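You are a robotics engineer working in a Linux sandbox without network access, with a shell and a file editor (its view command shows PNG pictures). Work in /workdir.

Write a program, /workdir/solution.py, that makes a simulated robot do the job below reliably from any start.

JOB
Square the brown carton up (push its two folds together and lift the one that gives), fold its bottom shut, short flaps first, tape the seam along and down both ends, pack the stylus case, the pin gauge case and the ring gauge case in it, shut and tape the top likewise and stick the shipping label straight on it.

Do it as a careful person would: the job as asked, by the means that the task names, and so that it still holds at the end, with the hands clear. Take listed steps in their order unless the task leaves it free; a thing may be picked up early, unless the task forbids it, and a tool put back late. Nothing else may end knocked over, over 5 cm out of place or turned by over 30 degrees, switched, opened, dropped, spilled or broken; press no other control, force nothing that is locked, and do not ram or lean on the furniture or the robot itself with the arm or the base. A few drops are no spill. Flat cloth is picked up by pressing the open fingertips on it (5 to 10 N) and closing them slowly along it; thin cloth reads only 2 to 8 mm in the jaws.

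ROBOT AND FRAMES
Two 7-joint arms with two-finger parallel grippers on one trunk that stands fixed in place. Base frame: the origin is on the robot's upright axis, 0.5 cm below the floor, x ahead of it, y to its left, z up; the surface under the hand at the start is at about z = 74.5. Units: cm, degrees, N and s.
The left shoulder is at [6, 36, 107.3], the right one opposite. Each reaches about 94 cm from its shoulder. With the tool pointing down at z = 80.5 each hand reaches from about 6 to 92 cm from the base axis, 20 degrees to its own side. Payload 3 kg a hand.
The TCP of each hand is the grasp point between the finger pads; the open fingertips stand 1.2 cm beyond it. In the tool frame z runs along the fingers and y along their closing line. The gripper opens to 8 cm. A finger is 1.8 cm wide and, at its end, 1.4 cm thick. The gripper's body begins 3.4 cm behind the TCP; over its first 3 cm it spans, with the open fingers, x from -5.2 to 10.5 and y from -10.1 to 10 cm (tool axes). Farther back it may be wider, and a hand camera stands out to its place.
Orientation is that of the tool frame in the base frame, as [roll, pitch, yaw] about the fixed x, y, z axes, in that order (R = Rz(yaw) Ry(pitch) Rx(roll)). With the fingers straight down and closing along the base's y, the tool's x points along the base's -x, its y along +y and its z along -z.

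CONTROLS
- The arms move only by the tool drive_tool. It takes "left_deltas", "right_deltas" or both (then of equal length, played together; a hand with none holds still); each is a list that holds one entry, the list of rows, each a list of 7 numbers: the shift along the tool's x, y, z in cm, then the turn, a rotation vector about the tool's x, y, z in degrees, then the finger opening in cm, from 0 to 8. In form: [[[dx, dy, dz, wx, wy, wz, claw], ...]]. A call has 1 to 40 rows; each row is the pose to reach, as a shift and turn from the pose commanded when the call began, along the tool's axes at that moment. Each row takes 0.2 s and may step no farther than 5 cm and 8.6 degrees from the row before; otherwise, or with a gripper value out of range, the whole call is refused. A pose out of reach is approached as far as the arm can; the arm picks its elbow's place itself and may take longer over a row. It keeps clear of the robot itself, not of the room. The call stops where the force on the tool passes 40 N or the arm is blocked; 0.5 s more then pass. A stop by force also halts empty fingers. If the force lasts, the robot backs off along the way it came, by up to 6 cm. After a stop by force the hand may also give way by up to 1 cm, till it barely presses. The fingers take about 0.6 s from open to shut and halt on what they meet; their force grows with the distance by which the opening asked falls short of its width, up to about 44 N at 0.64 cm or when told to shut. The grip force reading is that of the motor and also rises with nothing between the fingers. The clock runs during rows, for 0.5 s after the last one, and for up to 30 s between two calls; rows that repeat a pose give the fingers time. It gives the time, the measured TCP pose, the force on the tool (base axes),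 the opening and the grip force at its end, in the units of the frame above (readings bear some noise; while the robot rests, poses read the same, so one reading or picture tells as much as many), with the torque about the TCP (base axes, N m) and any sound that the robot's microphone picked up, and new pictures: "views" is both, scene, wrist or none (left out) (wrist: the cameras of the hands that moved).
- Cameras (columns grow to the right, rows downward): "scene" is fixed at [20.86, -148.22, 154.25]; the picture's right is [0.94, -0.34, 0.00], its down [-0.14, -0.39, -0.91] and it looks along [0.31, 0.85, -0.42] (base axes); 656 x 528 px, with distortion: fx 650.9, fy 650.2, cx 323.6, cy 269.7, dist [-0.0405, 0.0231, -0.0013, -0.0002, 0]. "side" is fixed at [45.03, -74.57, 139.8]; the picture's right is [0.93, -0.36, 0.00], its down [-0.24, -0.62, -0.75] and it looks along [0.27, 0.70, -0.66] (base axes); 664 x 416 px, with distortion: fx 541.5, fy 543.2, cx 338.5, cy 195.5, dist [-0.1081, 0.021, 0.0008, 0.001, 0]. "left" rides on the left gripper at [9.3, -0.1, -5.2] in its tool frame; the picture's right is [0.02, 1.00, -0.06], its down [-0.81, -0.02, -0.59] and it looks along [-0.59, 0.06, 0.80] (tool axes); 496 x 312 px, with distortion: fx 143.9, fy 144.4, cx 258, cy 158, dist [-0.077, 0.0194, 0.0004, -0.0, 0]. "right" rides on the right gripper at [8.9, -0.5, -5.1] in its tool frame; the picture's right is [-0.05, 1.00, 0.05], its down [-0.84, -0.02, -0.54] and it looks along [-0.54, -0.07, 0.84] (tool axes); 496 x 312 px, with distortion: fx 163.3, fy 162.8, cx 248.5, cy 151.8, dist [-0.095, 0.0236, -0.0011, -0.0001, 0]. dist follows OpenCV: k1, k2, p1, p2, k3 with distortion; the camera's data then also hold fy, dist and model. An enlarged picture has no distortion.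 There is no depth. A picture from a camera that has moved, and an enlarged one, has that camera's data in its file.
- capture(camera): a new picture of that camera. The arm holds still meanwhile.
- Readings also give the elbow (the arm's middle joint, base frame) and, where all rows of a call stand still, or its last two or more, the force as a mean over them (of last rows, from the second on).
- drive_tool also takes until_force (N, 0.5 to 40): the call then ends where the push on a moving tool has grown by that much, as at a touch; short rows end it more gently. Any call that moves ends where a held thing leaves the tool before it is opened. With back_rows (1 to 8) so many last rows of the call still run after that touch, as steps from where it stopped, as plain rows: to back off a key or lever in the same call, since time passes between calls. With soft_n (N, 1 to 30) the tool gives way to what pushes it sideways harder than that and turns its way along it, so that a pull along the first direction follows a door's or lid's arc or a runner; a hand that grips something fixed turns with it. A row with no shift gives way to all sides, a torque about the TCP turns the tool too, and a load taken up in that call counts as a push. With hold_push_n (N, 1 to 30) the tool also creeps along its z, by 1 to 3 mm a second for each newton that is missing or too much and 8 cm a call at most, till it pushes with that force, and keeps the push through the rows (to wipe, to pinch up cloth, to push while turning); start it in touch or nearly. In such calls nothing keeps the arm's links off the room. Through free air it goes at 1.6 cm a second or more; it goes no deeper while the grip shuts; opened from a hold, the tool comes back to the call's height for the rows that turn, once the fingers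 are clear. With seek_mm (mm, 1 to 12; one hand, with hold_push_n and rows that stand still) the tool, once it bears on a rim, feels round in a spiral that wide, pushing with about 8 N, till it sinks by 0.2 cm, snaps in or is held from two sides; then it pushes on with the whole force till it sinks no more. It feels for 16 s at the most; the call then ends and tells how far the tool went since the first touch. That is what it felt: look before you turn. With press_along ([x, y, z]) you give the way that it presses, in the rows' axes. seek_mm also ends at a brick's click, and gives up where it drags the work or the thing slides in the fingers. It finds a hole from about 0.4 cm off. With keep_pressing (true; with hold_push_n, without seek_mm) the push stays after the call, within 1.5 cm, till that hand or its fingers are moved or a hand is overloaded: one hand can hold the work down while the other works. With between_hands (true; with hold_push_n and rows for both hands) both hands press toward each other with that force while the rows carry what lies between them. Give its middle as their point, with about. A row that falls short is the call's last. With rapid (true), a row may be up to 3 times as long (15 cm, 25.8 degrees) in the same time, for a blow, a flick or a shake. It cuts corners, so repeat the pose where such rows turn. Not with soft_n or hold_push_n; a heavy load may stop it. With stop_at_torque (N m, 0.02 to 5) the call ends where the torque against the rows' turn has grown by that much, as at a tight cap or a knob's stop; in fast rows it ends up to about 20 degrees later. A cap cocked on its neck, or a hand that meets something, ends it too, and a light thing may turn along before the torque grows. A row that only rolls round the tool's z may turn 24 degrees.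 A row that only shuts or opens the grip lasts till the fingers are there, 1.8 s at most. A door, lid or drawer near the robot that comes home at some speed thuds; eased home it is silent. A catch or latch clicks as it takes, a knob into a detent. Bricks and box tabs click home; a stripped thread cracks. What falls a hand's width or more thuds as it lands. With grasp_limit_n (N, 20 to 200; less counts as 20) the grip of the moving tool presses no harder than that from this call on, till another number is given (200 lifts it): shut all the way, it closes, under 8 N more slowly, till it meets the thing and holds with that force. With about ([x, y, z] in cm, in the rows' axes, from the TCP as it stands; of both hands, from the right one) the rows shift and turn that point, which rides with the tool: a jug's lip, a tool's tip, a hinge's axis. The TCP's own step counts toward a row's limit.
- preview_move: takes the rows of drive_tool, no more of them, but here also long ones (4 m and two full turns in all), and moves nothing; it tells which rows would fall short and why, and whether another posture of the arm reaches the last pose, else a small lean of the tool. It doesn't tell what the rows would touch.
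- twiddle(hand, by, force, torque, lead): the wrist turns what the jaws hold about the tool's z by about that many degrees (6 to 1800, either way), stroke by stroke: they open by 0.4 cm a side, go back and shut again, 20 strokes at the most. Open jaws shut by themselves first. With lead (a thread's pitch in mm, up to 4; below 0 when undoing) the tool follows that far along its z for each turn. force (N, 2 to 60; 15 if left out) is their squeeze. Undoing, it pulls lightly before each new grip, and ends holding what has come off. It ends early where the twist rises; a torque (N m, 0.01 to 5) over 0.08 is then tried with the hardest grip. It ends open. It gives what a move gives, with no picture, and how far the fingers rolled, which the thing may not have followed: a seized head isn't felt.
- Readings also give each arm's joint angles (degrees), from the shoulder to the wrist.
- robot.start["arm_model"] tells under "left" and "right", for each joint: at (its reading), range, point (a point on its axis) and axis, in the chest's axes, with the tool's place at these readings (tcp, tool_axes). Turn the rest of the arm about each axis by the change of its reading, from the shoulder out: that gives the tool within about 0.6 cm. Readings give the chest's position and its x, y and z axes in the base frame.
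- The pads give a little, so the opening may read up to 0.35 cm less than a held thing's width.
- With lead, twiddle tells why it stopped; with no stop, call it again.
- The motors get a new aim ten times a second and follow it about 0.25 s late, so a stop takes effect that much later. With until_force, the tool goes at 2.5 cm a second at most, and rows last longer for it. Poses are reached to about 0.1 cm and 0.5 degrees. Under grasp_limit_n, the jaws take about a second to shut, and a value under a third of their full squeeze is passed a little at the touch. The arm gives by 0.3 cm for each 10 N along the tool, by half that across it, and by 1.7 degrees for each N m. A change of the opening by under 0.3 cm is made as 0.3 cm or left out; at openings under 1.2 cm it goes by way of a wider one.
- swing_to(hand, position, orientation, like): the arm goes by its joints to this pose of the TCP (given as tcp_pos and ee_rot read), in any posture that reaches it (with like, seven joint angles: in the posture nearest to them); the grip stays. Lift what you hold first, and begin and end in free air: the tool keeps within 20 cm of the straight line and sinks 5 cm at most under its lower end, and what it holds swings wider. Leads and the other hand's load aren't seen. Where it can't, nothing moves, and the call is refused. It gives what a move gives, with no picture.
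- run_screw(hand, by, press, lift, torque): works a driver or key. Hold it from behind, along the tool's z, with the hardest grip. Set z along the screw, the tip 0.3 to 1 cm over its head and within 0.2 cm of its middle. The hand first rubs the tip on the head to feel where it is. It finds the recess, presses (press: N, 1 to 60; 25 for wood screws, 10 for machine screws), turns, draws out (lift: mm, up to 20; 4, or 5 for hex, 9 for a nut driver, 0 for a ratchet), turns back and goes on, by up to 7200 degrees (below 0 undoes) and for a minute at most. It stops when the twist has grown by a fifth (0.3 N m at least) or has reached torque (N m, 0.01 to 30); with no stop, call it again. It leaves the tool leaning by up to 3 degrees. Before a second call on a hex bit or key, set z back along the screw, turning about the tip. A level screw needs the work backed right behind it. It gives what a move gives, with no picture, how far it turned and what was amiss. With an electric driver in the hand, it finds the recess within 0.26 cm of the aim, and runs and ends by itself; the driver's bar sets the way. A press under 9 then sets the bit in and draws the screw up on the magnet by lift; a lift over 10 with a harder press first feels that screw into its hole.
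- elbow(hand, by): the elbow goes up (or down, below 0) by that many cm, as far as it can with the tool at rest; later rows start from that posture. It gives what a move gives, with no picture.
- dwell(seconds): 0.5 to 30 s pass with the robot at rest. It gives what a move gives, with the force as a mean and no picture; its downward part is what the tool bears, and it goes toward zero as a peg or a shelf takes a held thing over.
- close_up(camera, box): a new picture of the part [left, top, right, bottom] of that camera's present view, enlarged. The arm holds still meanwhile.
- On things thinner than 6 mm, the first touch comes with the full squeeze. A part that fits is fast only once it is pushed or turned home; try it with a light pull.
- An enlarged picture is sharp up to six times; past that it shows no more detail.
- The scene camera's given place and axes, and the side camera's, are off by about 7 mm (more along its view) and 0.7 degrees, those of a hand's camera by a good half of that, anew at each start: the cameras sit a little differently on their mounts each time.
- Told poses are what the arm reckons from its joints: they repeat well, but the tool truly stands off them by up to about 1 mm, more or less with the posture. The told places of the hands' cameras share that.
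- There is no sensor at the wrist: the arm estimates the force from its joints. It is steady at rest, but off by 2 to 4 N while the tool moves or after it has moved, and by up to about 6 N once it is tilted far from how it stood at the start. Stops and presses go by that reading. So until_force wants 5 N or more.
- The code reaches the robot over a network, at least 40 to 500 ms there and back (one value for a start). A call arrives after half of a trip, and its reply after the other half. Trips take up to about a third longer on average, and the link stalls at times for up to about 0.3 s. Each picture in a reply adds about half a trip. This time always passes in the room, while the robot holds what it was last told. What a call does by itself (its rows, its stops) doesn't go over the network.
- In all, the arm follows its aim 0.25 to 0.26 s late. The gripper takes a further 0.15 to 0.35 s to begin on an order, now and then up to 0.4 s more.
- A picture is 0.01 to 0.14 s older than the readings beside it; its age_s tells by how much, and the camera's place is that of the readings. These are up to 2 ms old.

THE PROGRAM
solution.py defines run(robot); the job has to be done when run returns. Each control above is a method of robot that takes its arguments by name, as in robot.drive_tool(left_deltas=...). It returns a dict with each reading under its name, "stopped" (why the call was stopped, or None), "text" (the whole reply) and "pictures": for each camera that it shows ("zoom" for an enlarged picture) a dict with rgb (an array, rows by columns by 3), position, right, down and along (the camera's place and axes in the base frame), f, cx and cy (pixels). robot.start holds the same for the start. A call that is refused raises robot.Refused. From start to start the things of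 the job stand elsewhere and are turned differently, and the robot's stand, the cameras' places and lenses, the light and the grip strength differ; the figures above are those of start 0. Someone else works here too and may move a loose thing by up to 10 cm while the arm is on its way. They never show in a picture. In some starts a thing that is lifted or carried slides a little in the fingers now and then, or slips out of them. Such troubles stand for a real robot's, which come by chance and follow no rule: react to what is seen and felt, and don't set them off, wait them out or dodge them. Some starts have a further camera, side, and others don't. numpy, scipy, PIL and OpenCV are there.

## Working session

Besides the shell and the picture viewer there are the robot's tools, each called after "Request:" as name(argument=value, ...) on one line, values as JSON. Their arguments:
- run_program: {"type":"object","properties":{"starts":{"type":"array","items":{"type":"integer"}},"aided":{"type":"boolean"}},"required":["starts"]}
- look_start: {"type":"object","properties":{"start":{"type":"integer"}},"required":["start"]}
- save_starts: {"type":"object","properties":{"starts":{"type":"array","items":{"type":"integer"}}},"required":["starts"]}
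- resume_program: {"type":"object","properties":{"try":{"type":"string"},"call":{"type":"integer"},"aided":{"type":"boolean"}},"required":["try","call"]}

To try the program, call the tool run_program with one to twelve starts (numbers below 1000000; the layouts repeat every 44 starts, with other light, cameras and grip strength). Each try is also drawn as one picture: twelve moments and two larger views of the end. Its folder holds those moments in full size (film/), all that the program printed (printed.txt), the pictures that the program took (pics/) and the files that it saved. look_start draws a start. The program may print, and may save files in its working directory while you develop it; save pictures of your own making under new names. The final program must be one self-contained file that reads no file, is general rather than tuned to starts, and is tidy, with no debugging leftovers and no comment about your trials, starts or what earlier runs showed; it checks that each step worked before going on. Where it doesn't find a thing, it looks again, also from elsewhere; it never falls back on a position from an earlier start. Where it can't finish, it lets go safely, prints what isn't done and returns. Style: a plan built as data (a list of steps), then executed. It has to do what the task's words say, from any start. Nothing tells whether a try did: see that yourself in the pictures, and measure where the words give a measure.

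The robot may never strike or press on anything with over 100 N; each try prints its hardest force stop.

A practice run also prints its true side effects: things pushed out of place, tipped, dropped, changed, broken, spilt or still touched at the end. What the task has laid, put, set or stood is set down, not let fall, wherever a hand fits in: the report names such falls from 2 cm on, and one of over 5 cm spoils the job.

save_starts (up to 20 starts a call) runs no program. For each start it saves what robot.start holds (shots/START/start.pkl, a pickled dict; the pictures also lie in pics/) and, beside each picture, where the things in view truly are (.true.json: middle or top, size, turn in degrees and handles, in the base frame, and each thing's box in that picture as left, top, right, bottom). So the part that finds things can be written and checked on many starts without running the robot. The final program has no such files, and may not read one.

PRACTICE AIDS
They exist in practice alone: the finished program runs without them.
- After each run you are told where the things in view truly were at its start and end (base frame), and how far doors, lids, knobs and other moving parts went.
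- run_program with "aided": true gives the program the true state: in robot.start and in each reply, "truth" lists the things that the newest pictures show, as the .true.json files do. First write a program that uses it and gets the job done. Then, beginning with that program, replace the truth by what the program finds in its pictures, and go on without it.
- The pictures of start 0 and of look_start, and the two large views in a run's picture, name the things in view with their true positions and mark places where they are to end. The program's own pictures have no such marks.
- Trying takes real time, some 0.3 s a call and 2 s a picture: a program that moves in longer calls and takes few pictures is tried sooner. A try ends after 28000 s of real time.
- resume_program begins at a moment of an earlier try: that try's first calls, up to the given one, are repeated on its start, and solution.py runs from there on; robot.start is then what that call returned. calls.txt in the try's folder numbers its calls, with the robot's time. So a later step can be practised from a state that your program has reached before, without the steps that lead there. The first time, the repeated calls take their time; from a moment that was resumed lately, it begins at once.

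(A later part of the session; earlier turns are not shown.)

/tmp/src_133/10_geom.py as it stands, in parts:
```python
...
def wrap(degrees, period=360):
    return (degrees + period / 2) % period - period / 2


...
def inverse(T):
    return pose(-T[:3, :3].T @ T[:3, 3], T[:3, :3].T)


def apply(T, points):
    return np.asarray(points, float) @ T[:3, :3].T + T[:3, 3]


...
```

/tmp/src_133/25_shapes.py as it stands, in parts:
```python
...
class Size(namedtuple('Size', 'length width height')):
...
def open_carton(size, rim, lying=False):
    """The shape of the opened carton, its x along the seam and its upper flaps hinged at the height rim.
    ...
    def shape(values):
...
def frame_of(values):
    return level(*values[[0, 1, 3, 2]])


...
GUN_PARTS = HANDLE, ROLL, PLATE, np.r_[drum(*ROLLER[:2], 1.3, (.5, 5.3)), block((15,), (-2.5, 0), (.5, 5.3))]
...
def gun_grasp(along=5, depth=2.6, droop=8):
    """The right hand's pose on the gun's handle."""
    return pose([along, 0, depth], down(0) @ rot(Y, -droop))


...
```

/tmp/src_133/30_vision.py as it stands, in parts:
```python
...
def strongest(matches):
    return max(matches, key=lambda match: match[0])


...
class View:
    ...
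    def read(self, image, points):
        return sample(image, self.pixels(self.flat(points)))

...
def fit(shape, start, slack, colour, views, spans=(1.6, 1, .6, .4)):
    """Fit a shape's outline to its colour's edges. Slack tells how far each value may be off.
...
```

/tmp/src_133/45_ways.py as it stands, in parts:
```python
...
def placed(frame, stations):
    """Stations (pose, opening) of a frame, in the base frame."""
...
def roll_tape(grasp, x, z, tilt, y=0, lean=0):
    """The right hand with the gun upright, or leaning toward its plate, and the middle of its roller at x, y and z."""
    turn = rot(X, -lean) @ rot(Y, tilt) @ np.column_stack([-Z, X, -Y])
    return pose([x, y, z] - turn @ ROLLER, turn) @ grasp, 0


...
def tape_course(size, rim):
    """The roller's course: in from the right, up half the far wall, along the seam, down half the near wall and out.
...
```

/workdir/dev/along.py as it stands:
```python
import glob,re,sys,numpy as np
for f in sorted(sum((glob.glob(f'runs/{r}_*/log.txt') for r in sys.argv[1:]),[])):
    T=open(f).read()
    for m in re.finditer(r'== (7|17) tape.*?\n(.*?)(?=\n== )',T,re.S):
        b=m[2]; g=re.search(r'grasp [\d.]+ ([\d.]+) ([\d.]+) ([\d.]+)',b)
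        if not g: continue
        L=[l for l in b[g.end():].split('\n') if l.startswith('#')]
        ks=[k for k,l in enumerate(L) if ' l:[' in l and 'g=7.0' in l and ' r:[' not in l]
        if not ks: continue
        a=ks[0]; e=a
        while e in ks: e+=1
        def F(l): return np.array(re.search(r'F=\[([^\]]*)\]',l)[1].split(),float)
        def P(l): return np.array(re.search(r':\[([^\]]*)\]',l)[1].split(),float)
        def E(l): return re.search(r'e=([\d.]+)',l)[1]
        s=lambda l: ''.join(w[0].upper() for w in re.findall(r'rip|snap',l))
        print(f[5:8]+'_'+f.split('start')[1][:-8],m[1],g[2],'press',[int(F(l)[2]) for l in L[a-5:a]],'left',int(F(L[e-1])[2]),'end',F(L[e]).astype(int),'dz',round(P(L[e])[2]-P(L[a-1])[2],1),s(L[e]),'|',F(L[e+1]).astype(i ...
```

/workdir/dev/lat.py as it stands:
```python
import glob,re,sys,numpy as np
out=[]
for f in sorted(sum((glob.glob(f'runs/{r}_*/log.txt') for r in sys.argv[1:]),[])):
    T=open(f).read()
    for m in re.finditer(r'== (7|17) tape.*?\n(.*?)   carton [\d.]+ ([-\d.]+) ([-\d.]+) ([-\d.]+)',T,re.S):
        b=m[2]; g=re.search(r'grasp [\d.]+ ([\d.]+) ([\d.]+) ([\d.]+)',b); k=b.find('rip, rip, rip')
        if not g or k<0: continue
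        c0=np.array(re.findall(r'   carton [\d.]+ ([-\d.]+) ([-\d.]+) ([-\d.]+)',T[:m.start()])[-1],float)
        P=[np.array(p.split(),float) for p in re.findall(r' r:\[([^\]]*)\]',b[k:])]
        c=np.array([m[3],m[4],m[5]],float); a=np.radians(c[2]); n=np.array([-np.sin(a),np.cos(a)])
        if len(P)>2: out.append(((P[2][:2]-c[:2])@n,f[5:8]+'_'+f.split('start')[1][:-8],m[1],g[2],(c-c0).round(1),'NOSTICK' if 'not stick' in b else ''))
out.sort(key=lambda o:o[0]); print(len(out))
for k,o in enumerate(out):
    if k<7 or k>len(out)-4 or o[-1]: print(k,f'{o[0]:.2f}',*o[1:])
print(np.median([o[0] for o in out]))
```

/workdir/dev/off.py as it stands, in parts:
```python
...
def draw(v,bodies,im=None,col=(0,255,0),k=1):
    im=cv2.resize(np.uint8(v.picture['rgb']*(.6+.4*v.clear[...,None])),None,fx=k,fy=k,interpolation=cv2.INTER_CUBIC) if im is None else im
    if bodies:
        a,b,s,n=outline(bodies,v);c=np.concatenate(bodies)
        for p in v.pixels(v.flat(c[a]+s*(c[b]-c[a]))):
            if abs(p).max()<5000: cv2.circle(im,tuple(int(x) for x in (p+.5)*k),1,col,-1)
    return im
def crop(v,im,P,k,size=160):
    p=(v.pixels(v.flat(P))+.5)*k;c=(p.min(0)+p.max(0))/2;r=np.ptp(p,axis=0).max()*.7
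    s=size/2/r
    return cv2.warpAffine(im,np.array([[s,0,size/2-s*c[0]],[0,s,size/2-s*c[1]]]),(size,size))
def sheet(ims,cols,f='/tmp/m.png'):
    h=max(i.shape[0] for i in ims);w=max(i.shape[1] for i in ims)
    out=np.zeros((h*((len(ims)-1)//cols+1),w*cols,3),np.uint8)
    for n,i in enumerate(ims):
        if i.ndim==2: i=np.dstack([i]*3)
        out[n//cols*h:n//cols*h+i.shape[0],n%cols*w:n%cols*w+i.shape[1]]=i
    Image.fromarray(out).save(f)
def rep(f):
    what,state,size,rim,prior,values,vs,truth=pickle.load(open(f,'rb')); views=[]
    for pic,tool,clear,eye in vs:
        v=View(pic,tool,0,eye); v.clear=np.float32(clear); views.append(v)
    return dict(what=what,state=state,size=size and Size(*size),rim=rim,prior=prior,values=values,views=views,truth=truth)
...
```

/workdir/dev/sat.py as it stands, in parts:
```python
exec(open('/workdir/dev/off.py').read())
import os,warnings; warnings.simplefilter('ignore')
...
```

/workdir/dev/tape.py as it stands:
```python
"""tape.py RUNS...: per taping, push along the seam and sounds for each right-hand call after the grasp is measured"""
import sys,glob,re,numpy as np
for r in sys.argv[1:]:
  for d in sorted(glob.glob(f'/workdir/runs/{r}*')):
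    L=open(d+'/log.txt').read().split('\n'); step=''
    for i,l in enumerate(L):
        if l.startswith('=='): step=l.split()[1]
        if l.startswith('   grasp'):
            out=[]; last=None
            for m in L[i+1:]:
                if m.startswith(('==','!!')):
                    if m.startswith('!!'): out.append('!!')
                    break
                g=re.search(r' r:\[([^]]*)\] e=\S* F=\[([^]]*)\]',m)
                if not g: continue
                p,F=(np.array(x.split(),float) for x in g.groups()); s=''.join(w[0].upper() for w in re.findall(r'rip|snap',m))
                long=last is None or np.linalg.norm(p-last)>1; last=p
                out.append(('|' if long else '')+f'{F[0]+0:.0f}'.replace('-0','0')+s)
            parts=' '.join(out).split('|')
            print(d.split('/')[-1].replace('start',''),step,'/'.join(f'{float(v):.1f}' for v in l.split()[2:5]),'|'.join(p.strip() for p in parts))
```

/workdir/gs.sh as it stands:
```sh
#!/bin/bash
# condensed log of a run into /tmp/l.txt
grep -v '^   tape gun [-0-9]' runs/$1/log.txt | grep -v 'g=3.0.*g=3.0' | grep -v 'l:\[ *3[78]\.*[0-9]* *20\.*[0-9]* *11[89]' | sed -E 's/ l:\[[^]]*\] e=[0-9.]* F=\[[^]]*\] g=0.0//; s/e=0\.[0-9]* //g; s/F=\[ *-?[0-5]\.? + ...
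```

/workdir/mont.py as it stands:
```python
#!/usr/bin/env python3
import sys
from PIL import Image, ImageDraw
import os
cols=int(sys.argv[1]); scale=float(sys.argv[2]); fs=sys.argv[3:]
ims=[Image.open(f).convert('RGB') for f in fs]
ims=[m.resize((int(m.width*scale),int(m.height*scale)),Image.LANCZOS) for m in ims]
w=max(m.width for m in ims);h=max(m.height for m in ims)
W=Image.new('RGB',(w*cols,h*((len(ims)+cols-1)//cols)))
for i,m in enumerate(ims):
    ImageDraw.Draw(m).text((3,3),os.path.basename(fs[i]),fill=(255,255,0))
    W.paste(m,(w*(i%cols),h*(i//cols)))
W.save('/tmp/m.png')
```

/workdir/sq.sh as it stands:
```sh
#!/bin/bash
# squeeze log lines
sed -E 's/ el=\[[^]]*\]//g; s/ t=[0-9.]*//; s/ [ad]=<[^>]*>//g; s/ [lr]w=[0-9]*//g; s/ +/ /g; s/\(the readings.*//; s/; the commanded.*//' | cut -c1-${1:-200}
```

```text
truly, parts that move: brown carton back bottom flap turns from 90 (shut) to 0 (open) degrees: 0 at the start, 0 to 90.3 on the way, 90 at the end; brown carton right bottom flap turns from 90 (shut) to 0 (open) degrees: -0 at the start, -4.1 to 110.3 on the way, 89.7 at the end; brown carton front bottom flap turns from 90 (shut) to 0 (open) degrees: 0 at the start, -1.3 to 90.3 on the way, 90 at the end; brown carton left bottom flap turns from 90 (shut) to 0 (open) degrees: 0 at the start, 0 to 104 on the way, 89.7 at the end; brown carton back wall turns from 90 (shut) to 0 (open) degrees: 178 at the start, 46 to 178 on the way, 90.3 at the end; brown carton right wall turns from 90 (shut) to 0 (open) degrees: 2 at the start, 2 to 134 on the way, 89.7 at the end; brown carton left wall turns from 90 (shut) to 0 (open) degrees: 2 at the start, 2 to 134 on the way, 89.7 at the end; brown carton back top flap turns from 90 (shut) to 0 (open) degrees: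 0 at the start, -139.5 to 90.3 on the way, 90.2 at the end
Could not tape the top: a pose is out of reach.
Could not step back: stopped in row 33 (right hand): the held thing left the tool; the commanded pose is now the measured one.
Could not tape the top: stopped in row 5 (right hand): the held thing left the tool; the commanded pose is now the measured one.

start 132: the program ran to its end; ended at 1140 s after 488 calls; force stops 0; side effects: none; picture: runs/133_start132/film.png
truly, at the start (base frame, cm): brown carton middle [69.4, -16.6, 74.6], turned -71.0 degrees; stylus case middle [83.3, -0.5, 75.8], turned 105.0 degrees; brown carton inside top [65.4, -18.0, 81.5], turned -71.0 degrees; pin gauge case middle [67.5, -1.1, 76.1], turned 20.0 degrees; ring gauge case middle [55.2, 7.1, 76.2], turned 108.0 degrees; shipping label middle [76.4, 17.6, 82.0], turned -68.0 degrees; brown carton back bottom flap middle [66.1, -32.0, 75.5], turned to 0.0 degrees (shut 90.0, open 0.0); brown carton right bottom flap middle [67.6, -35.2, 74.9], turned to -0.0 degrees (shut 90.0, open 0.0); brown carton front bottom flap middle [61.6, -19.3, 74.6], turned to 0.0 degrees (shut 90.0, open 0.0); brown carton back wall middle [73.9, -29.2, 75.5], turned to 178.0 degrees (shut 90.0, open 0.0); brown carton left bottom flap middle [60.8, -15.8, 75.3], turned to 0.0 degrees (shut 90.0, open 0.0); brown carton right wall middle [75.1, -32.6, 74.9], turned to 2.0 degrees (shut 90.0, open 0.0); brown carton left wall middle [68.2, -13.2, 75.3], turned to 2.0 degrees (shut 90.0, open 0.0); yellow lead plug middle [59.7, 33.8, 75.2], turned 175.0 degrees; label feeder middle [78.8, 18.6, 78.2], turned -68.0 degrees; brown carton back top flap middle [81.7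, -26.5, 75.5], turned to 0.0 degrees (shut 90.0, open 0.0)
truly, at the end (base frame, cm): brown carton middle [59.9, 1.3, 79.5], turned 1.0 degrees; stylus case middle [66.3, -5.9, 76.6], turned -105.0 degrees; brown carton inside top [60.0, -5.6, 75.2], turned 1.0 degrees; pin gauge case middle [55.1, -4.4, 76.8], turned 92.0 degrees; ring gauge case middle [61.2, -2.5, 76.7], turned 175.0 degrees; shipping label middle [58.9, -7.6, 84.5], turned -89.0 degrees; brown carton front top flap middle [59.9, -2.1, 84.3], turned to 90.3 degrees (shut 90.0, open 0.0); brown carton left top flap middle [52.9, -5.7, 83.9], turned to 89.9 degrees (shut 90.0, open 0.0); brown carton back top flap middle [60.1, -9.0, 84.3], turned to 90.3 degrees (shut 90.0, open 0.0); yellow lead plug middle [59.7, 33.8, 75.2], turned 175.0 degrees; brown carton back wall middle [60.1, -12.5, 79.5], turned to 90.4 degrees (shut 90.0, open 0.0)
truly, parts that move: brown carton back bottom flap turns from 90 (shut) to 0 (open) degrees: 0 at the start, -1.4 to 90.4 on the way, 90 at the end; brown carton right bottom flap turns from 90 (shut) to 0 (open) degrees: -0 at the start, -4.4 to 109.2 on the way, 89.7 at the end; brown carton front bottom flap turns from 90 (shut) to 0 (open) degrees: 0 at the start, 0 to 90.3 on the way, 90 at the end; brown carton back wall turns from 90 (shut) to 0 (open) degrees: 178 at the start, 45.6 to 178 on the way, 90.4 at the end; brown carton left bottom flap turns from 90 (shut) to 0 (open) degrees: 0 at the start, 0 to 109.9 on the way, 89.7 at the end; brown carton right wall turns from 90 (shut) to 0 (open) degrees: 2 at the start, 2 to 134.4 on the way, 89.6 at the end; brown carton left wall turns from 90 (shut) to 0 (open) degrees: 2 at the start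, 2 to 134.4 on the way, 89.6 at the end; brown carton back top flap turns from 90 (shut) to 0 (open) degrees: 0 at the start, -136.1 to 90.4 on the way, 90.3 at the end

start 133: the program ran to its end; ended at 1087 s after 469 calls; force stops 3, the hardest at 46 N; side effects: none; picture: runs/133_start133/film.png
truly, at the start (base frame, cm): stylus case middle [55.9, 24.4, 75.4], turned 127.0 degrees; brown carton inside top [61.3, 3.8, 80.9], turned -160.0 degrees; pin gauge case middle [79.9, 12.8, 75.6], turned 36.0 degrees; ring gauge case middle [67.4, 29.4, 75.7], turned -129.0 degrees; shipping label middle [76.0, 38.6, 81.5], turned -48.0 degrees; brown carton back top flap middle [53.1, -11.7, 75.0], turned to 0.0 degrees (shut 90.0, open 0.0); brown carton back wall middle [50.4, -4.3, 75.0], turned to 178.0 degrees (shut 90.0, open 0.0); brown carton right top flap middle [50.0, -12.4, 74.4], turned to -0.0 degrees (shut 90.0, open 0.0); brown carton right wall middle [47.4, -5.4, 74.4], turned to 2.0 degrees (shut 90.0, open 0.0); brown carton back bottom flap middle [47.7, 3.0, 75.0], turned to 0.0 degrees (shut 90.0, open 0.0); brown carton right bottom flap middle [44.8, 1.5, 74.4], turned to -0.0 degrees (shut 90.0, open 0.0); brown carton front top flap middle [65.3, -7.2, 74.2], turned to 0.0 degrees (shut 90.0, open 0.0); brown carton left top flap middle [68.2, -5.7, 74.8], turned to 0.0 degrees (shut 90.0, open 0.0); brown carton left wall middle [65.6, 1.3, 74.8], turned to 2.0 degrees (shut 90.0, open 0.0); brown carton front bottom flap middle [59.9, 7.5, 74.2], turned to 0.0 degrees (shut 90.0, open 0.0); label feeder middle [77.9, 40.3, 77.8], turned -48.0 degrees
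truly, at the end (base frame, cm): brown carton middle [58.3, -10.0, 78.7], turned -168.0 degrees; stylus case middle [61.9, -2.5, 76.1], turned -80.0 degrees; brown carton inside top [56.9, -3.5, 74.8], turned -168.0 degrees; pin gauge case middle [52.4, -4.3, 76.3], turned 102.0 degrees; ring gauge case middle [58.3, -6.3, 77.2], turned 104.0 degrees; shipping label middle [56.6, -5.1, 83.4], turned -78.0 degrees; brown carton right top flap middle [50.5, -4.8, 82.8], turned to 89.9 degrees (shut 90.0, open 0.0); brown carton back top flap middle [56.1, -0.2, 83.2], turned to 90.3 degrees (shut 90.0, open 0.0); brown carton front top flap middle [57.6, -6.8, 83.2], turned to 90.3 degrees (shut 90.0, open 0.0); brown carton back wall middle [55.5, 3.1, 78.7], turned to 90.3 degrees (shut 90.0, open 0.0); brown carton right wall middle [47.2, -5.5, 78.7], turned to 89.7 degrees (shut 90.0, open 0.0)
truly, parts that move: brown carton back top flap turns from 90 (shut) to 0 (open) degrees: 0 at the start, -138.3 to 90.4 on the way, 90.3 at the end; brown carton back wall turns from 90 (shut) to 0 (open) degrees: 178 at the start, 45.1 to 178 on the way, 90.3 at the end; brown carton right top flap turns from 90 (shut) to 0 (open) degrees: -0 at the start, -139 to 109.7 on the way, 89.9 at the end; brown carton right wall turns from 90 (shut) to 0 (open) degrees: 2 at the start, 2 to 134.9 on the way, 89.7 at the end; brown carton back bottom flap turns from 90 (shut) to 0 (open) degrees: 0 at the start, 0 to 90.3 on the way, 90 at the end; brown carton right bottom flap turns from 90 (shut) to 0 (open) degrees: -0 at the start, -3.6 to 110.5 on the way, 89.7 at the end; brown carton front top flap turns from 90 (shut) to 0 (open) degrees: 0 at the start, -137.6 to 90.4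 on the way, 90.3 at the end; brown carton left top flap turns from 90 (shut) to 0 (open) degrees: 0 at the start, -140.7 to 109.5 on the way, 89.9 at the end
Could not pack the ring gauge case: stopped in row 19 (left hand): the held thing left the tool; the commanded pose is now the measured one.
Could not tape the top: the tape gun is not seen in the fingers.
Could not step back: stopped in row 26 (right hand): the force on the tool passed its limit at 46 N (the readings are from after the stop); the commanded pose is now the measured one.
Could not step back: stopped in row 8 (right hand): the force on the tool passed its limit at 46 N (the readings are from after the stop); the commanded pose is now the measured one.
```

```bash
cd /workdir; python3 dev/tape.py 133 | cut -c1-150; python3 dev/along.py 133 | awk '{for(i=1;i<=NF;i++) if($i=="dz") printf "%s ", $(i-1)}'; echo; python3 dev/lat.py 133; grep "berth" runs/133_start126/log.txt; for s in 119 127 133; do ./gs.sh 133_start$s >/dev/null; echo "--- $s"; awk '/== 17/{c++} c>=1' /tmp/l.txt | grep -B4 -A3 '!!' | cut -c1-150; done
```

```text
133_111 7 4.7/2.6/8.2 |-4 -4 0 2R|3R|-4 -3 -5 -4 -4R -4|-4RRRR|-4|-3 -4 -5 -8R|-9RR|-11S|-2
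133_111 17 4.9/2.9/8.8 |-4 -4 -2 2R|1R|-4R -4 -5 -5 -4 -4|-3RRRR|-5|-5 -4 -6 -12R|-11RR|-11S|-3
133_113 7 4.9/2.4/6.9 |4 2 5 6R|10R|2R 2 1 1 1R|3RRRR|1|2 2 3 -3R|-2RR|-5S|1
133_113 17 5.0/2.4/7.1 |1 3 5 8R|11R|2R 2 2 3R|5RRRR|3|1 0 2 -3R|-7RRSR|-7SRSRSRS|2
133_119 7 4.5/2.4/8.6 |-1 1 3R|4R|0 -1 0 -1R -1|-1RRRR|0|0 0 0 -3 -3 -8R|-7RR|-7S|-2
133_119 17 4.4/2.3/8.6 |8R 6 6 7 6 2 !!
133_119 17 5.0/2.3/7.9 |0 4 5R|5R|2 1 0R 0|-1RRRR|-1|-3 -1 -2 -1 -4 -7R|-7RR|-8S|-1
133_120 7 4.9/2.4/17.1 |-2 -1 1 4|2RR|-1 -2 -1 -3R -2 -2|1RRRR|0|-2 -3 -3 -5R|-4R|-5S|-1
133_120 17 5.1/2.6/16.4 |-1 -2 0 1 1R|3RR|-2 -2 -2R -3|-1RRRR|-2|-1 -5 -7R|-5RSR|-7S|-2
133_121 7 4.9/2.5/7.4 |0 -1 1 4R|4R|-1 -1 -1R -1 -2|0RRRR|0|-1 -1 -4R|-6RR|-6S|-2
133_121 17 4.8/2.5/7.3 |0 0 2R|4R|-1 -1 -1R -1 -1|0RRRR|0|0 0 -3 -6R|-5RR|-5S|0
133_122 7 4.7/2.6/8.5 |1 1 4 6R|6R|0R 1 0R 0|-1RRRR|1|0 0 0 -4R|-3RR|-5S|0
133_122 17 5.0/2.5/8.4 |1 2 3R|7R|1 1R 0 0|2RRRR|1|1 0 -6R|-6RRSR|-9SRSRSRS|0
133_123 7 4.9/2.5/7.5 |0 -1 2 5R|4R|0R 0 0 -1R -1|0RRRR|-1|-1 -1 -3 -8R|-6RR|-6S|-1
133_123 17 4.9/2.5/7.0 |-1 0 4R|4R|-1R -1 -1R -1|0RRRR|0|0 0 0 -4R|-4RRSR|-6SRS|0
133_125 7 4.8/2.5/8.2 |-3 -1 1 2R|3R|-2R 0 -2 0 -1R -2|-6RRRR|-2|-3 -2 -4 -8R|-8RR|-8S|-2
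133_125 17 4.9/2.5/8.9 |-4 -2 1R|2R|-1 0 -1 -1 -1R|-4RRRR|-1|-2 -4 -3 -6R|-9RR|-9SRSRS|-3
133_126 7 4.8/2.6/8.7 |-4 -4 0 4R|1R|-4 -4 -4 -4 -3 -3R -3|-6RRRR|-5|-5 -5 -6 -7R|-8RR|-14RS|-3
133_126 17 4.8/2.9/9.2 |-3 -3 0R|1R|-2 -3 -3 -3R -3|-6RRRR|-4|-6 -6 -6 -10R|-12RR|-12SRSRS|-3
133_127 7 4.8/2.5/7.6 |-1 0 2 3R|4R|0 0 -1 0 -1R -1|-2RRRR|1|0 0 -1 -2 -5R|-5R|-4S|-1
133_127 17 5.2/2.4/8.5 |0 1 4 3R|2R|-1 -1 0R 0|-3RRRR|-1 -1 !!
133_127 17 4.9/2.5/15.5 |-1 1 3 4R|4R|-1 -1 -1R -2|-3RRRR|-2|-1 -1 -1 -3 -6R|-6RSR|-5S|0
133_132 7 4.8/2.5/9.3 |-2 1 0 2R|4R|-1 -1 -2 -2R -3|1RRRR|-2|-2 -2 -4R|-6RR|-7S|0
133_132 17 4.8/2.5/8.9 |-2 1 4R|4R|-1 -2 -2 0R 0|-3RRRR|-1|-1 -1 -1 -4R|-7RRSR|-8SRSRSRS|0
133_133 7 5.0/2.4/8.2 |-1 0 2 5R|4R|-1 -1 0 0R -1|-3RRRR|-2|0 -2 -2 -6R|-6RR|-8S|0
133_133 17 3.6/2.6/17.2 !!
133_133 17 5.0/2.5/8.9 |-2 0 1 4R|5R|0 -2 -1 0 0R -1|0RRRR|-1|-2 -2 -3 -7R|-10RRSR|-9SRSRSRS|0
0] 9] 6] 2] -3] 4] 8] 10] 9] -1] 8] 12] 9] -1] 2] 2] -1] -4] -7] 7] -2] 1] 9] 
25
0 -0.76 133_123 17 2.49 [-0.3  0.4 -2.8] 
1 -0.63 133_125 17 2.47 [-0.2  0.4 -2.7] 
2 -0.20 133_111 17 2.85 [ 0.2  0.3 -0.8] 
3 -0.07 133_133 17 2.48 [-0.2  0.2 -1.7] 
4 -0.01 133_120 7 2.44 [-0.1  0.1 -2. ] 
5 0.03 133_123 7 2.51 [ 0.2  0.3 -1.2] 
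6 0.06 133_127 7 2.50 [-0.1  0.  -1.5] 
22 2.42 133_122 17 2.49 [-0.2 -0.5  2.7] 
23 2.67 133_126 17 2.86 [ 0.  -0.7  2.9] 
24 2.86 133_120 17 2.59 [-0.3 -0.6  3.2] 
0.7695418650918967
   berth -0.27 0.16 0.35 0.92 1.31 
   berth -0.02 -0.21 0.25 0.95 1.32 
   berth 0.67 -0.25 -0.00 0.97 3.09 
--- 119
#390 r:[ 73.6 -7.1 100.1] e=2.14 F=[ 6 2 35] g=2.2 
#391 r:[ 73.2 -7.2 100.1] e=2.19 F=[ 7 1 37] g=2.2 
#392 r:[ 72.9 -7.2 100.2] e=2.24 F=[ 6 -2 38] g=2.2 
#393 r:[ 72.7 -7.4 100.2] e=2.29 g=2.2 stopped in row 1 (right hand): the force on the tool passed its limit at 40 N 
!! Jolt('stopped in row 1 (right hand): the force on the tool passed its limit at 40 N 
#396 l:[ 52.7 -12 84.7] e=1.12 g=3.0 r:[ 72.7 -7.4 100.2] g=2.2 
#397 l:[ 52.5 -12 89.4] g=3.0 r:[ 72.7 -7.4 102.1] g=2.2 
#398 r:[ 71.4 -36.3 79.3] g=2.2 heard: snap
--- 127
#400 l:[56.9 4.2 83.8] F=[-1 0 20] g=7.0 
#401 r:[ 45.6 -3.2 102 ] g=2.2 heard: rip, rip, rip, rip
#402 r:[29.6 -4.5 94.2] F=[-1 -1 -7] g=2.2 q=[ 105 -98 -108 174 26 -15 -16] 
#403 r:[29.6 -4.5 94.2] e=1.94 F=[-1 -1 -7] g=2.2J q=[ 105 -98 -108 174 26 -15 -16] right hand out of reach, approached as far as the arm can: row 2 (
!! OutOfReach('a pose is out of reach') ['tape_seam:1983', 'roll:1955', 'move:229', 'follow:242']
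#407 l:[57 4.2 83.8] F=[-1 0 19] g=7.0 r:[29.6 -4.5 94.2] F=[-1 -1 -7] g=2.2 q=[ 105 -98 -108 174 26 -15 -16] 
#408 l:[56.5 6.9 86.4] g=7.0 r:[29.8 -4.6 96.1] F=[-1 -0 -8] g=2.2 q=[ 105 -98 -101 174 37 -15 -20] 
#409 r:[29.9 -4.6 97.4] e=53.82 F=[-1 0 -8] g=2.2J q=[106 -98 -98 174 38 -16 -18] l:[56.5 6.9 87.9] e=36.32 g=7.0 right hand out of reach, approached 
--
#466 r:[ 44.1 -52.3 75.9] g=2.2 
#467 r:[ 44.1 -52.3 75.9] g=2.2 
#468 r:[ 43.9 -52.4 81.9] g=2.2 
#469 r:[ 47.6 -47.2 84.4] e=50.27 g=0.4 stopped in row 5 (right hand): the held thing left the tool
!! Failed('stopped in row 5 (right hand): the held thing left the tool
#474 r:[ 38 -30.7 113.2] g=0.0 
 carton 0.76 56.30 -2.71 6.65 89.57 85.00 34.53 
 tape gun moved 0.57 41.84 -54.64 25.64 0.99 0.00 
--- 133
#365 r:[ 76.8 -7.2 102.3] g=2.2 
#366 r:[ 75.2 0.4 104.3] g=2.2 heard: thud
#367 l:[ 61.7 11 108 ] g=8.0 
 grasp 0.20 3.64 2.57 17.18 
!! Failed('the tape gun is not seen in the fingers') ['tape_seam:1949', 'raise_gun:1938']
#372 l:[ 61.7 10.9 108.1] g=8.0 r:[ 75.2 0.4 104.3] g=2.2 
#373 l:[ 60.7 11.8 112.8] g=8.0 r:[ 75.2 0.4 106.1] g=2.2 
#374 r:[ 72.8 -19.5 92.1] e=16.38 F=[-6 -1 4] g=2.2 stopped in row 26 (right hand): the force on the tool passed its limit at 46 N 
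```

```bash
cd /workdir && sed -i 's/ \[ad\]=<\[^>\]\*>\/\/g;/ [ad]=<[^>]*>J?\/\/g;/' sq.sh; ./gs.sh 133_start133 >/dev/null; sed -n '/^#362/,/^== 17/p' /tmp/l.txt | cut -c1-150; echo; ./gs.sh 133_start119 >/dev/null; sed -n '/^#37[6-9]/,/^#390/p' /tmp/l.txt | cut -c1-120; sed -n '/^#398/,/^== 17/p' /tmp/l.txt | cut -c1-120; echo; ./gs.sh 133_start127 >/dev/null; awk '/== 17/{c++} c==1' /tmp/l.txt | grep -v "^#... l:" | cut -c1-130; ./mont.py 3 1 runs/133_start133/fit_369_grasp.jpg $(ls runs/133_start119/fit_3*_grasp.jpg | head -1)  $(ls runs/133_start126/fit_*_carton.jpg | awk -v n=$(grep "== 14" runs/133_start126/log.txt | grep -o "[0-9]*)" | tr -d ')') -F_ '$3==n')
```

```text
#362 r:[ 73.3 -30.1 76.5] g=2.2 
#363 r:[ 73.3 -30.1 76.5] g=2.2 
#364 r:[ 73.1 -30.3 82.5] g=2.2 
#365 r:[ 76.8 -7.2 102.3] g=2.2 
#366 r:[ 75.2 0.4 104.3] g=2.2 heard: thud
#367 l:[ 61.7 11 108 ] g=8.0 
 grasp 0.20 3.64 2.57 17.18 
!! Failed('the tape gun is not seen in the fingers') ['tape_seam:1949', 'raise_gun:1938']
#372 l:[ 61.7 10.9 108.1] g=8.0 r:[ 75.2 0.4 104.3] g=2.2 
#373 l:[ 60.7 11.8 112.8] g=8.0 r:[ 75.2 0.4 106.1] g=2.2 
#374 r:[ 72.8 -19.5 92.1] e=16.38 F=[-6 -1 4] g=2.2 stopped in row 26 (right hand): the force on the tool passed its limit at 46 N 
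#376 l:[ 40.1 24.5 113.9] g=3.0 r:[ 72.9 -19.5 92.2] g=2.2 
#377 l:[ 39.4 25 118.8] g=3.0 r:[ 72.9 -19.5 94 ] g=2.2 
#378 r:[ 72.7 -25.5 87.5] e=9.13 g=2.2 stopped in row 8 (right hand): the force on the tool passed its limit at 46 N 
#380 l:[ 40.1 24.5 114 ] g=3.0 r:[ 72.6 -25.5 87.6] g=2.2 
#381 l:[ 39.4 25 118.8] g=3.0 r:[ 72.6 -25.5 89.4] g=2.2 
#382 r:[ 73.1 -30.1 79.7] g=2.2 
#383 r:[ 73 -30.2 78.3] e=1.86 g=2.2 TOUCH
#384 r:[ 73 -30.2 78.3] g=5.2 
#385 r:[ 72.6 -30.6 84.2] g=5.2 
#386 r:[ 40.3 -31.1 114 ] g=0.0 
 carton 0.84 57.19 -3.72 13.15 90.08 85.00 29.14 
 tape gun moved 0.56 76.02 -26.71 41.44 0.95 0.00 
== 17 tape the top (call 388)

#376 r:[ 71.5 -36.4 82.6] g=2.2 
#377 r:[ 77.7 -14.5 102.4] g=2.2 
#378 r:[ 76 -6.9 104.3] g=2.2 
#379 l:[ 62.6 3.6 108 ] g=8.0 
 grasp 0.78 4.44 2.34 8.57 
#382 l:[ 52.7 -11.5 92.3] g=8.0 
#383 l:[ 52.8 -11.9 84.8] g=1.5 
#384 l:[ 52.8 -11.9 84.5] F=[2 1 9] g=1.4 
#386 l:[ 52.8 -12 84.5] F=[ 2 0 12] g=1.5 
#387 l:[ 52.8 -12 84.5] F=[ 0 2 16] g=1.5 
#388 r:[ 74.3 -6.9 100 ] e=2.00 F=[ 8 0 36] g=2.2 heard: rip, thud
#389 r:[ 74 -7 100] e=2.08 F=[ 6 -1 35] g=2.2 
#390 r:[ 73.6 -7.1 100.1] e=2.14 F=[ 6 2 35] g=2.2 
#398 r:[ 71.4 -36.3 79.3] g=2.2 heard: snap
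#399 r:[ 71.7 -36.2 76.7] g=2.2 TOUCH
#400 r:[ 71.7 -36.2 76.7] g=5.2 
#401 r:[ 70.9 -35.8 82.6] g=5.2 
#402 r:[ 41.8 -38.7 114 ] g=0.0 
 carton 0.89 59.41 -10.69 11.67 90.71 85.00 32.85 
 tape gun moved 0.56 72.24 -37.03 327.15 0.98 0.00 
== 17 tape the top (call 404)

== 17 tape the top (call 368)
#369 r:[ 49.7 -70 90.8] g=8.0 
 tape gun found 1.77 45.37 -70.22 4.69 0.98 0.00 
#372 r:[ 49.9 -69.9 79.9] g=6.0 
#373 r:[ 50.4 -70 75.8] g=6.0 
#374 r:[ 50.4 -69.9 75.8] g=2.2 
#375 r:[ 50.4 -69.9 75.8] g=2.2 
#376 r:[ 50.2 -69.9 81.8] g=2.2 
#377 r:[ 75.4 -8.8 101.7] F=[-0 1 -8] g=2.2 q=[ 153 -52 -126 83 20 56 86] 
#378 r:[ 74.6 -0.5 103.5] F=[-1 1 -8] g=2.2 q=[ 154 -66 -114 81 33 51 76] 
 grasp 0.70 5.22 2.43 8.52 
#387 r:[72.5 -0.5 96.5] F=[-0 0 -8] g=2.2 q=[ 152 -70 -116 86 34 48 69] 
#388 r:[72.2 -0.5 96.5] F=[ 1 0 -8] g=2.2 q=[ 152 -70 -116 87 34 47 68] 
#389 r:[71.9 -0.6 96.5] F=[ 4 0 -9] g=2.2 q=[ 151 -69 -116 88 34 47 67] 
#390 r:[71.5 -0.7 96.5] F=[ 3 1 -8] g=2.2 q=[ 150 -69 -115 89 34 46 67] heard: rip
#391 r:[ 70.7 -0.8 100.2] F=[ 2 -1 -9] g=2.3 q=[ 148 -66 -113 93 35 46 69] heard: rip
#392 r:[ 64.6 -1.3 102.4] F=[-1 2 -9] g=2.2 q=[ 137 -63 -104 110 37 36 55] 
#393 r:[ 64.6 -1.3 102.2] F=[-1 1 -8] g=2.2 q=[ 137 -63 -104 110 37 36 55] 
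#394 r:[ 64.6 -1.3 102.2] g=2.2 q=[ 137 -64 -104 110 37 36 55] heard: rip
#395 r:[ 64.6 -1.2 102.2] g=2.2 q=[ 138 -63 -104 110 37 36 55] 
#401 r:[ 45.6 -3.2 102 ] g=2.2 heard: rip, rip, rip, rip
#402 r:[29.6 -4.5 94.2] F=[-1 -1 -7] g=2.2 q=[ 105 -98 -108 174 26 -15 -16] 
#403 r:[29.6 -4.5 94.2] e=1.94 F=[-1 -1 -7] g=2.2 q=[ 105 -98 -108 174 26 -15 -16] right hand out of reach, approached as far as t
!! OutOfReach('a pose is out of reach') ['tape_seam:1983', 'roll:1955', 'move:229', 'follow:242']
#409 r:[29.9 -4.6 97.4] e=53.82 F=[-1 0 -8] g=2.2 q=[106 -98 -98 174 38 -16 -18] l:[56.5 6.9 87.9] e=36.32 g=7.0 right hand out of
#410 r:[ 46.6 -57.5 84.4] e=14.06 g=1.2 heard: snap | stopped in row 33 (right hand): the held thing left the tool
#414 r:[ 38.4 -30.5 113.3] g=0.0 q=[ 130 70 -142 153 50 86 -69] 
#415 r:[ 38.4 -30.6 126.3] g=0.0 q=[ 126 63 -151 133 41 98 -64] 
#416 swing right [ 5. -50. 0. 137. 8. 79. -31.]
#417 r:[ 38.3 -30.6 113.3] g=0.0 
#418 swing left [-39. 44. 62. 128. 69. 23. 40.]
 carton 0.65 56.12 -2.76 5.98 89.73 85.00 33.44 
 tape gun found 0.87 39.49 -57.76 1.09 0.98 2.00 
```

View /tmp/m.png

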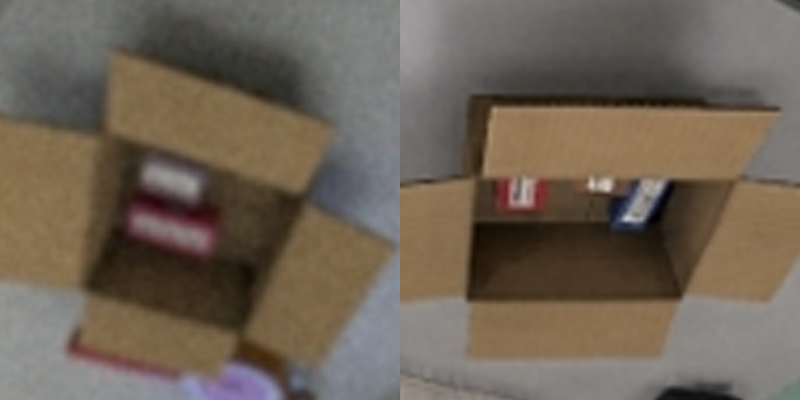

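```bash
cd /workdir; sed -n '368,371p' runs/133_start127/calls.txt | cut -c1-200; grep -c "" runs/133_start127/calls.txt; ./gs.sh 133_start127 > /dev/null; grep -n "swing\|^== " /tmp/l.txt | cut -c1-90 | sed -n 1,45p; echo; for d in runs/12[49]_* runs/13[03]_*; do grep -B3 "   grasp" $d/log.txt | grep "r:.*q=" | head -1 | sed -E "s|^|$d |; s/ t=.*q=/ q=/"; done; cat > /tmp/t3.py <<'E'
exec(open('/workdir/dev/off.py').read())
r=rep('/workdir/runs/133_start126/rep_279_carton.pkl'); shape=open_carton(r['size'],r['rim'])
sheet([crop(w,draw(w,[],k=6),np.concatenate(shape(r['values'])[:1]),6,400) for w in r['views']],2)
E
python3 /tmp/t3.py
```

```text
368 904.2 s drive_tool
369 904.3 s capture
370 906.0 s close_up
371 908.5 s drive_tool
569
1:== 0 measure the flat carton (call 0)
13:== 1 survey the bench (call 22)
27:== 2 clear room for the work (call 38)
77:== 3 square the carton up (call 83)
79:#85 swing right [ 32. -16. -70. 117. 0. 64. -73.]
92:#98 swing right [ -8. 6. 6. 123. 12. 52. -9.]
109:== 4 stand it bottom up (call 115)
119:== 5 fold the short bottom flaps (call 125)
128:== 6 fold the long bottom flaps (call 134)
158:== 7 tape the bottom (call 165)
203:== 8 put the tape gun back (call 212)
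211:== 9 turn the carton over (call 220)
217:== 10 spread the top flaps (call 230)
236:== 11 pack the stylus case (call 250)
253:== 12 pack the pin gauge case (call 265)
271:#282 swing right [ 9. -52. 1. 158. 9. 61. -29.]
273:== 13 pack the ring gauge case (call 284)
290:== 14 raise the top flaps (call 299)
296:#306 swing right [-55. 38. 81. 104. -17. 72. -90.]
302:#313 swing left [ 10. -50. 0. 137. 7. 78. -25.]
304:#315 swing right [ 10. -50. 0. 137. 7. 78. -26.]
308:== 15 fold the short top flaps (call 319)
326:== 16 fold the long top flaps (call 337)
356:== 17 tape the top (call 368)
396:#416 swing right [ 5. -50. 0. 137. 8. 79. -31.]
398:#418 swing left [-39. 44. 62. 128. 69. 23. 40.]
401:== 17 tape the top (call 452)
423:== 17 tape the top (call 484)
465:== 18 put the tape gun back (call 528)
473:== 19 peel the label off the feeder (call 536)
493:== 20 stick the label on (call 554)
503:== 21 press the label down (call 563)
510:== 22 take the hands clear (call 569)
512:== end (call 570)

runs/124_start46 #383 q=[ 151 -64 -120 64 6 69 91]  
runs/124_start65 #404 q=[ 144 -52 -131 77 24 60 85]  
runs/129_start94 #300 q=[ 164 -61 -122 69 10 67 89]  
runs/129_start98 #383 q=[ 153 -58 -124 74 14 66 85]  
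runs/129_start99 #509 q=[ 156 -61 -126 64 13 72 86]  
runs/130_start118 #211 q=[-144 -44 132 85 90 86 66]  
runs/133_start113 #168 q=[ 154 -48 -123 89 23 51 87]  
runs/133_start121 #160 q=[-141 -51 133 72 91 92 69]  
runs/133_start127 #377 q=[ 153 -52 -126 83 20 56 86]  
```

View /tmp/m.png

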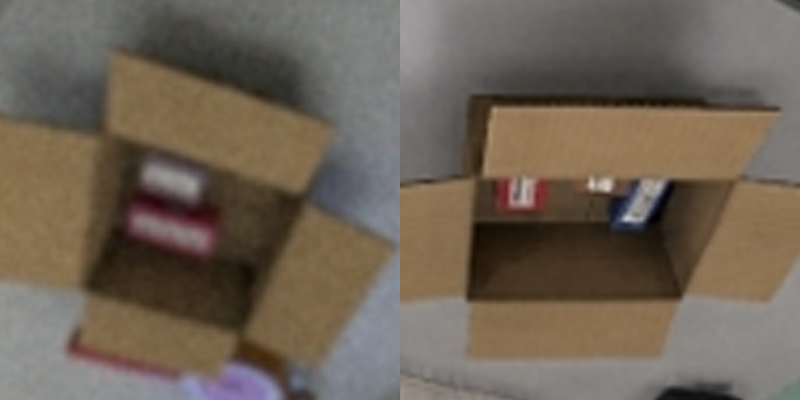

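```bash
cd /workdir && cat > /tmp/t2.py <<'E'
exec(open('/workdir/dev/off.py').read())
from multiprocessing import Pool
def g(f):
    r=rep(f); c=r['prior'].copy(); c[2]=15+wrap(c[2]-15,180)
    tool=placed(frame_of(c),roll_tape(gun_grasp(),*tape_course(r['size'],r['rim'])['in'][1]))[0]
    shape=lambda v:[apply(tool@inverse(gun_grasp(*v)),p) for p in GUN_PARTS]
    t=time.time()
    a=strongest(fit(shape,(al,2.6,d),(1,.4,6),'black',r['views'],(1.2,.8,.6,.4,.4)) for al,d in product(range(1,-6,-1),range(-22,39,6)))
    t=time.time()-t
    b=strongest(fit(shape,(al,2.6,d),(1,.4,6),'black',r['views'],(1.2,.8,.6,.4,.4)) for al,d in product((5,4,3),(2,8,13,18)))
    return f[14:],a,b,t
with Pool(2) as P:
    for f,a,b,t in P.map(g,sorted(glob.glob('/workdir/runs/133_start1[13]*/rep_*_grasp.pkl'))): print(f,round(a[0],2),a[1],round(b[0],2),b[1],round(t,1))
E
OMP_NUM_THREADS=1 python3 /tmp/t2.py; ./gs.sh 133_start111 >/dev/null; sed -n '/^== 1 /,/^== 2 /p' /tmp/l.txt | grep "feeder\|!!"; grep -h "label feeder found" runs/1[23]*/log.txt | awk '{print $4}' | sort -n | head -12 | tr '\n' ' '; cat src/40_find.py | sed -n '/^def find_near/,/^def find_edge/p'
```

```text
133_start111/rep_216_grasp.pkl 0.35 [1.19 2.46 3.73] 0.77 [4.6  2.58 8.15] 1.0
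133_start111/rep_413_grasp.pkl 0.34 [0.78 2.68 3.72] 0.73 [4.96 2.93 8.55] 1.0
133_start113/rep_172_grasp.pkl 0.34 [1.18 2.49 9.39] 0.65 [4.93 2.44 6.59] 1.0
133_start113/rep_363_grasp.pkl 0.25 [1.   2.48 8.89] 0.6 [4.97 2.41 7.08] 1.0
133_start119/rep_183_grasp.pkl 0.39 [1.12 2.43 3.43] 0.73 [4.36 2.52 7.67] 1.0
133_start119/rep_381_grasp.pkl 0.32 [0.96 2.36 3.6 ] 0.8 [4.4  2.28 8.17] 1.0
133_start119/rep_417_grasp.pkl 0.24 [-1.32  2.58 18.18] 0.73 [5.19 2.31 6.69] 1.0
133_start132/rep_213_grasp.pkl 0.28 [ 0.83  2.78 13.74] 0.67 [4.69 2.47 7.86] 1.0
133_start132/rep_416_grasp.pkl 0.29 [1.45 2.38 3.65] 0.79 [4.94 2.34 9.21] 1.0
133_start133/rep_144_grasp.pkl 0.33 [1.07 2.46 2.58] 0.77 [4.68 2.43 7.84] 1.0
133_start133/rep_369_grasp.pkl 0.46 [-5.08  2.5   7.5 ] 0.19 [ 2.93  2.64 16.37] 1.0
133_start133/rep_404_grasp.pkl 0.35 [1.18 2.48 3.65] 0.7 [5.18 2.59 8.93] 1.0
 label feeder 0.38 84.77 20.65 30.88 0.98 0.00 
 label feeder 0.47 84.91 20.66 30.79 1.00 0.00 
 label feeder 0.26 12.34 -33.11 89.94 0.99 0.00 
 label feeder 0.33 12.30 -32.78 94.90 0.97 0.00 
 label feeder 0.23 12.22 0.63 0.05 1.00 0.00 
 label feeder 0.00 12.22 0.63 0.05 1.00 0.00 
 label feeder 0.23 12.22 -7.01 -0.16 1.00 0.00 
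 label feeder 0.00 12.22 -7.01 -0.16 1.00 0.00 
 label feeder 0.20 24.03 16.77 0.02 1.00 0.00 
 label feeder 0.03 27.08 13.76 -11.56 1.00 0.00 
 label feeder found 0.84 84.91 20.66 30.79 1.00 0.00 
!! Failed('the label feeder is not to be seen') ['survey_bench:1786']
 label feeder 0.45 84.65 20.56 26.73 0.99 0.00 
 label feeder 0.54 84.74 20.61 30.04 1.01 0.00 
 label feeder 0.26 25.06 10.95 7.69 1.02 0.00 
 label feeder 0.00 25.06 10.95 7.69 1.02 0.00 
 label feeder 0.21 12.88 -17.98 0.08 1.00 0.00 
 label feeder 0.00 12.88 -17.98 0.08 1.00 0.00 
 label feeder found 0.99 84.74 20.61 30.04 1.01 0.00 
0.84 0.92 0.98 0.99 1.02 1.04 1.09 1.10 1.10 1.11 1.12 1.12 def find_near(kind, values, views, radius):
    """The best match of a thing round a place, as (score, values)."""
    views, colour = clearest(views, values[[0, 1, 3]]), kind.colours[int(values[5])]
    score, values = search(kind.shape, values, colour, views, radius, range(0, symmetry_of(kind, values), 6))
    support, values = fit(kind.shape, values, [2, 2, 15, 0, .05], colour, views, (1.2, .7, .5))
    return (score + support) / 2, values


def find_fallen(kind, values, views, radius):
    """The best match round a place for each face that a thing may rest on."""
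    return [find_near(kind, np.r_[values[:5], face], views, radius) for face in range(len(kind.colours))]


def find_anywhere(kind, views, carton, fallen=False):
    """The matches of a thing on the bare bench round the carton, as (score, values)."""
    z = carton[3]
    seen = np.max([view.read(view.clear, AREA + z * Z) for view in views], 0)
    bare = ndimage.gaussian_filter(overhead(views, 'bench', z), 8) / (ndimage.gaussian_filter(seen, 8) + .05)
    near = ramp(np.linalg.norm(AREA[..., :2] - carton[:2], axis=2), 75 + 25 * fallen, 50)
    blobs = sum(ndimage.gaussian_filter(overhead([view], kind.colours[0], z + 2), 2) for view in views) * ramp(bare, 0, .4) * near
    peaks = blobs * (blobs == ndimage.maximum_filter(blobs, 9))
    size = max(np.abs(np.concatenate(kind.shape(upright_at(0, 0, 0, 0)))).max(), 4)
    matches = []
    for k in np.argsort(-peaks, None)[:int(np.clip(60 / size, 4, 10))]:
        around = kind, upright_at(*AREA.reshape(-1, 3)[k], z), views, size
        matches += [(score * ramp(bare.flat[k], -.1, .45) * near.flat[k], values)
                    for score, values in (find_fallen(*around) if fallen else [find_near(*around)])]
    return matches


def find_edge(views, carton):
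```

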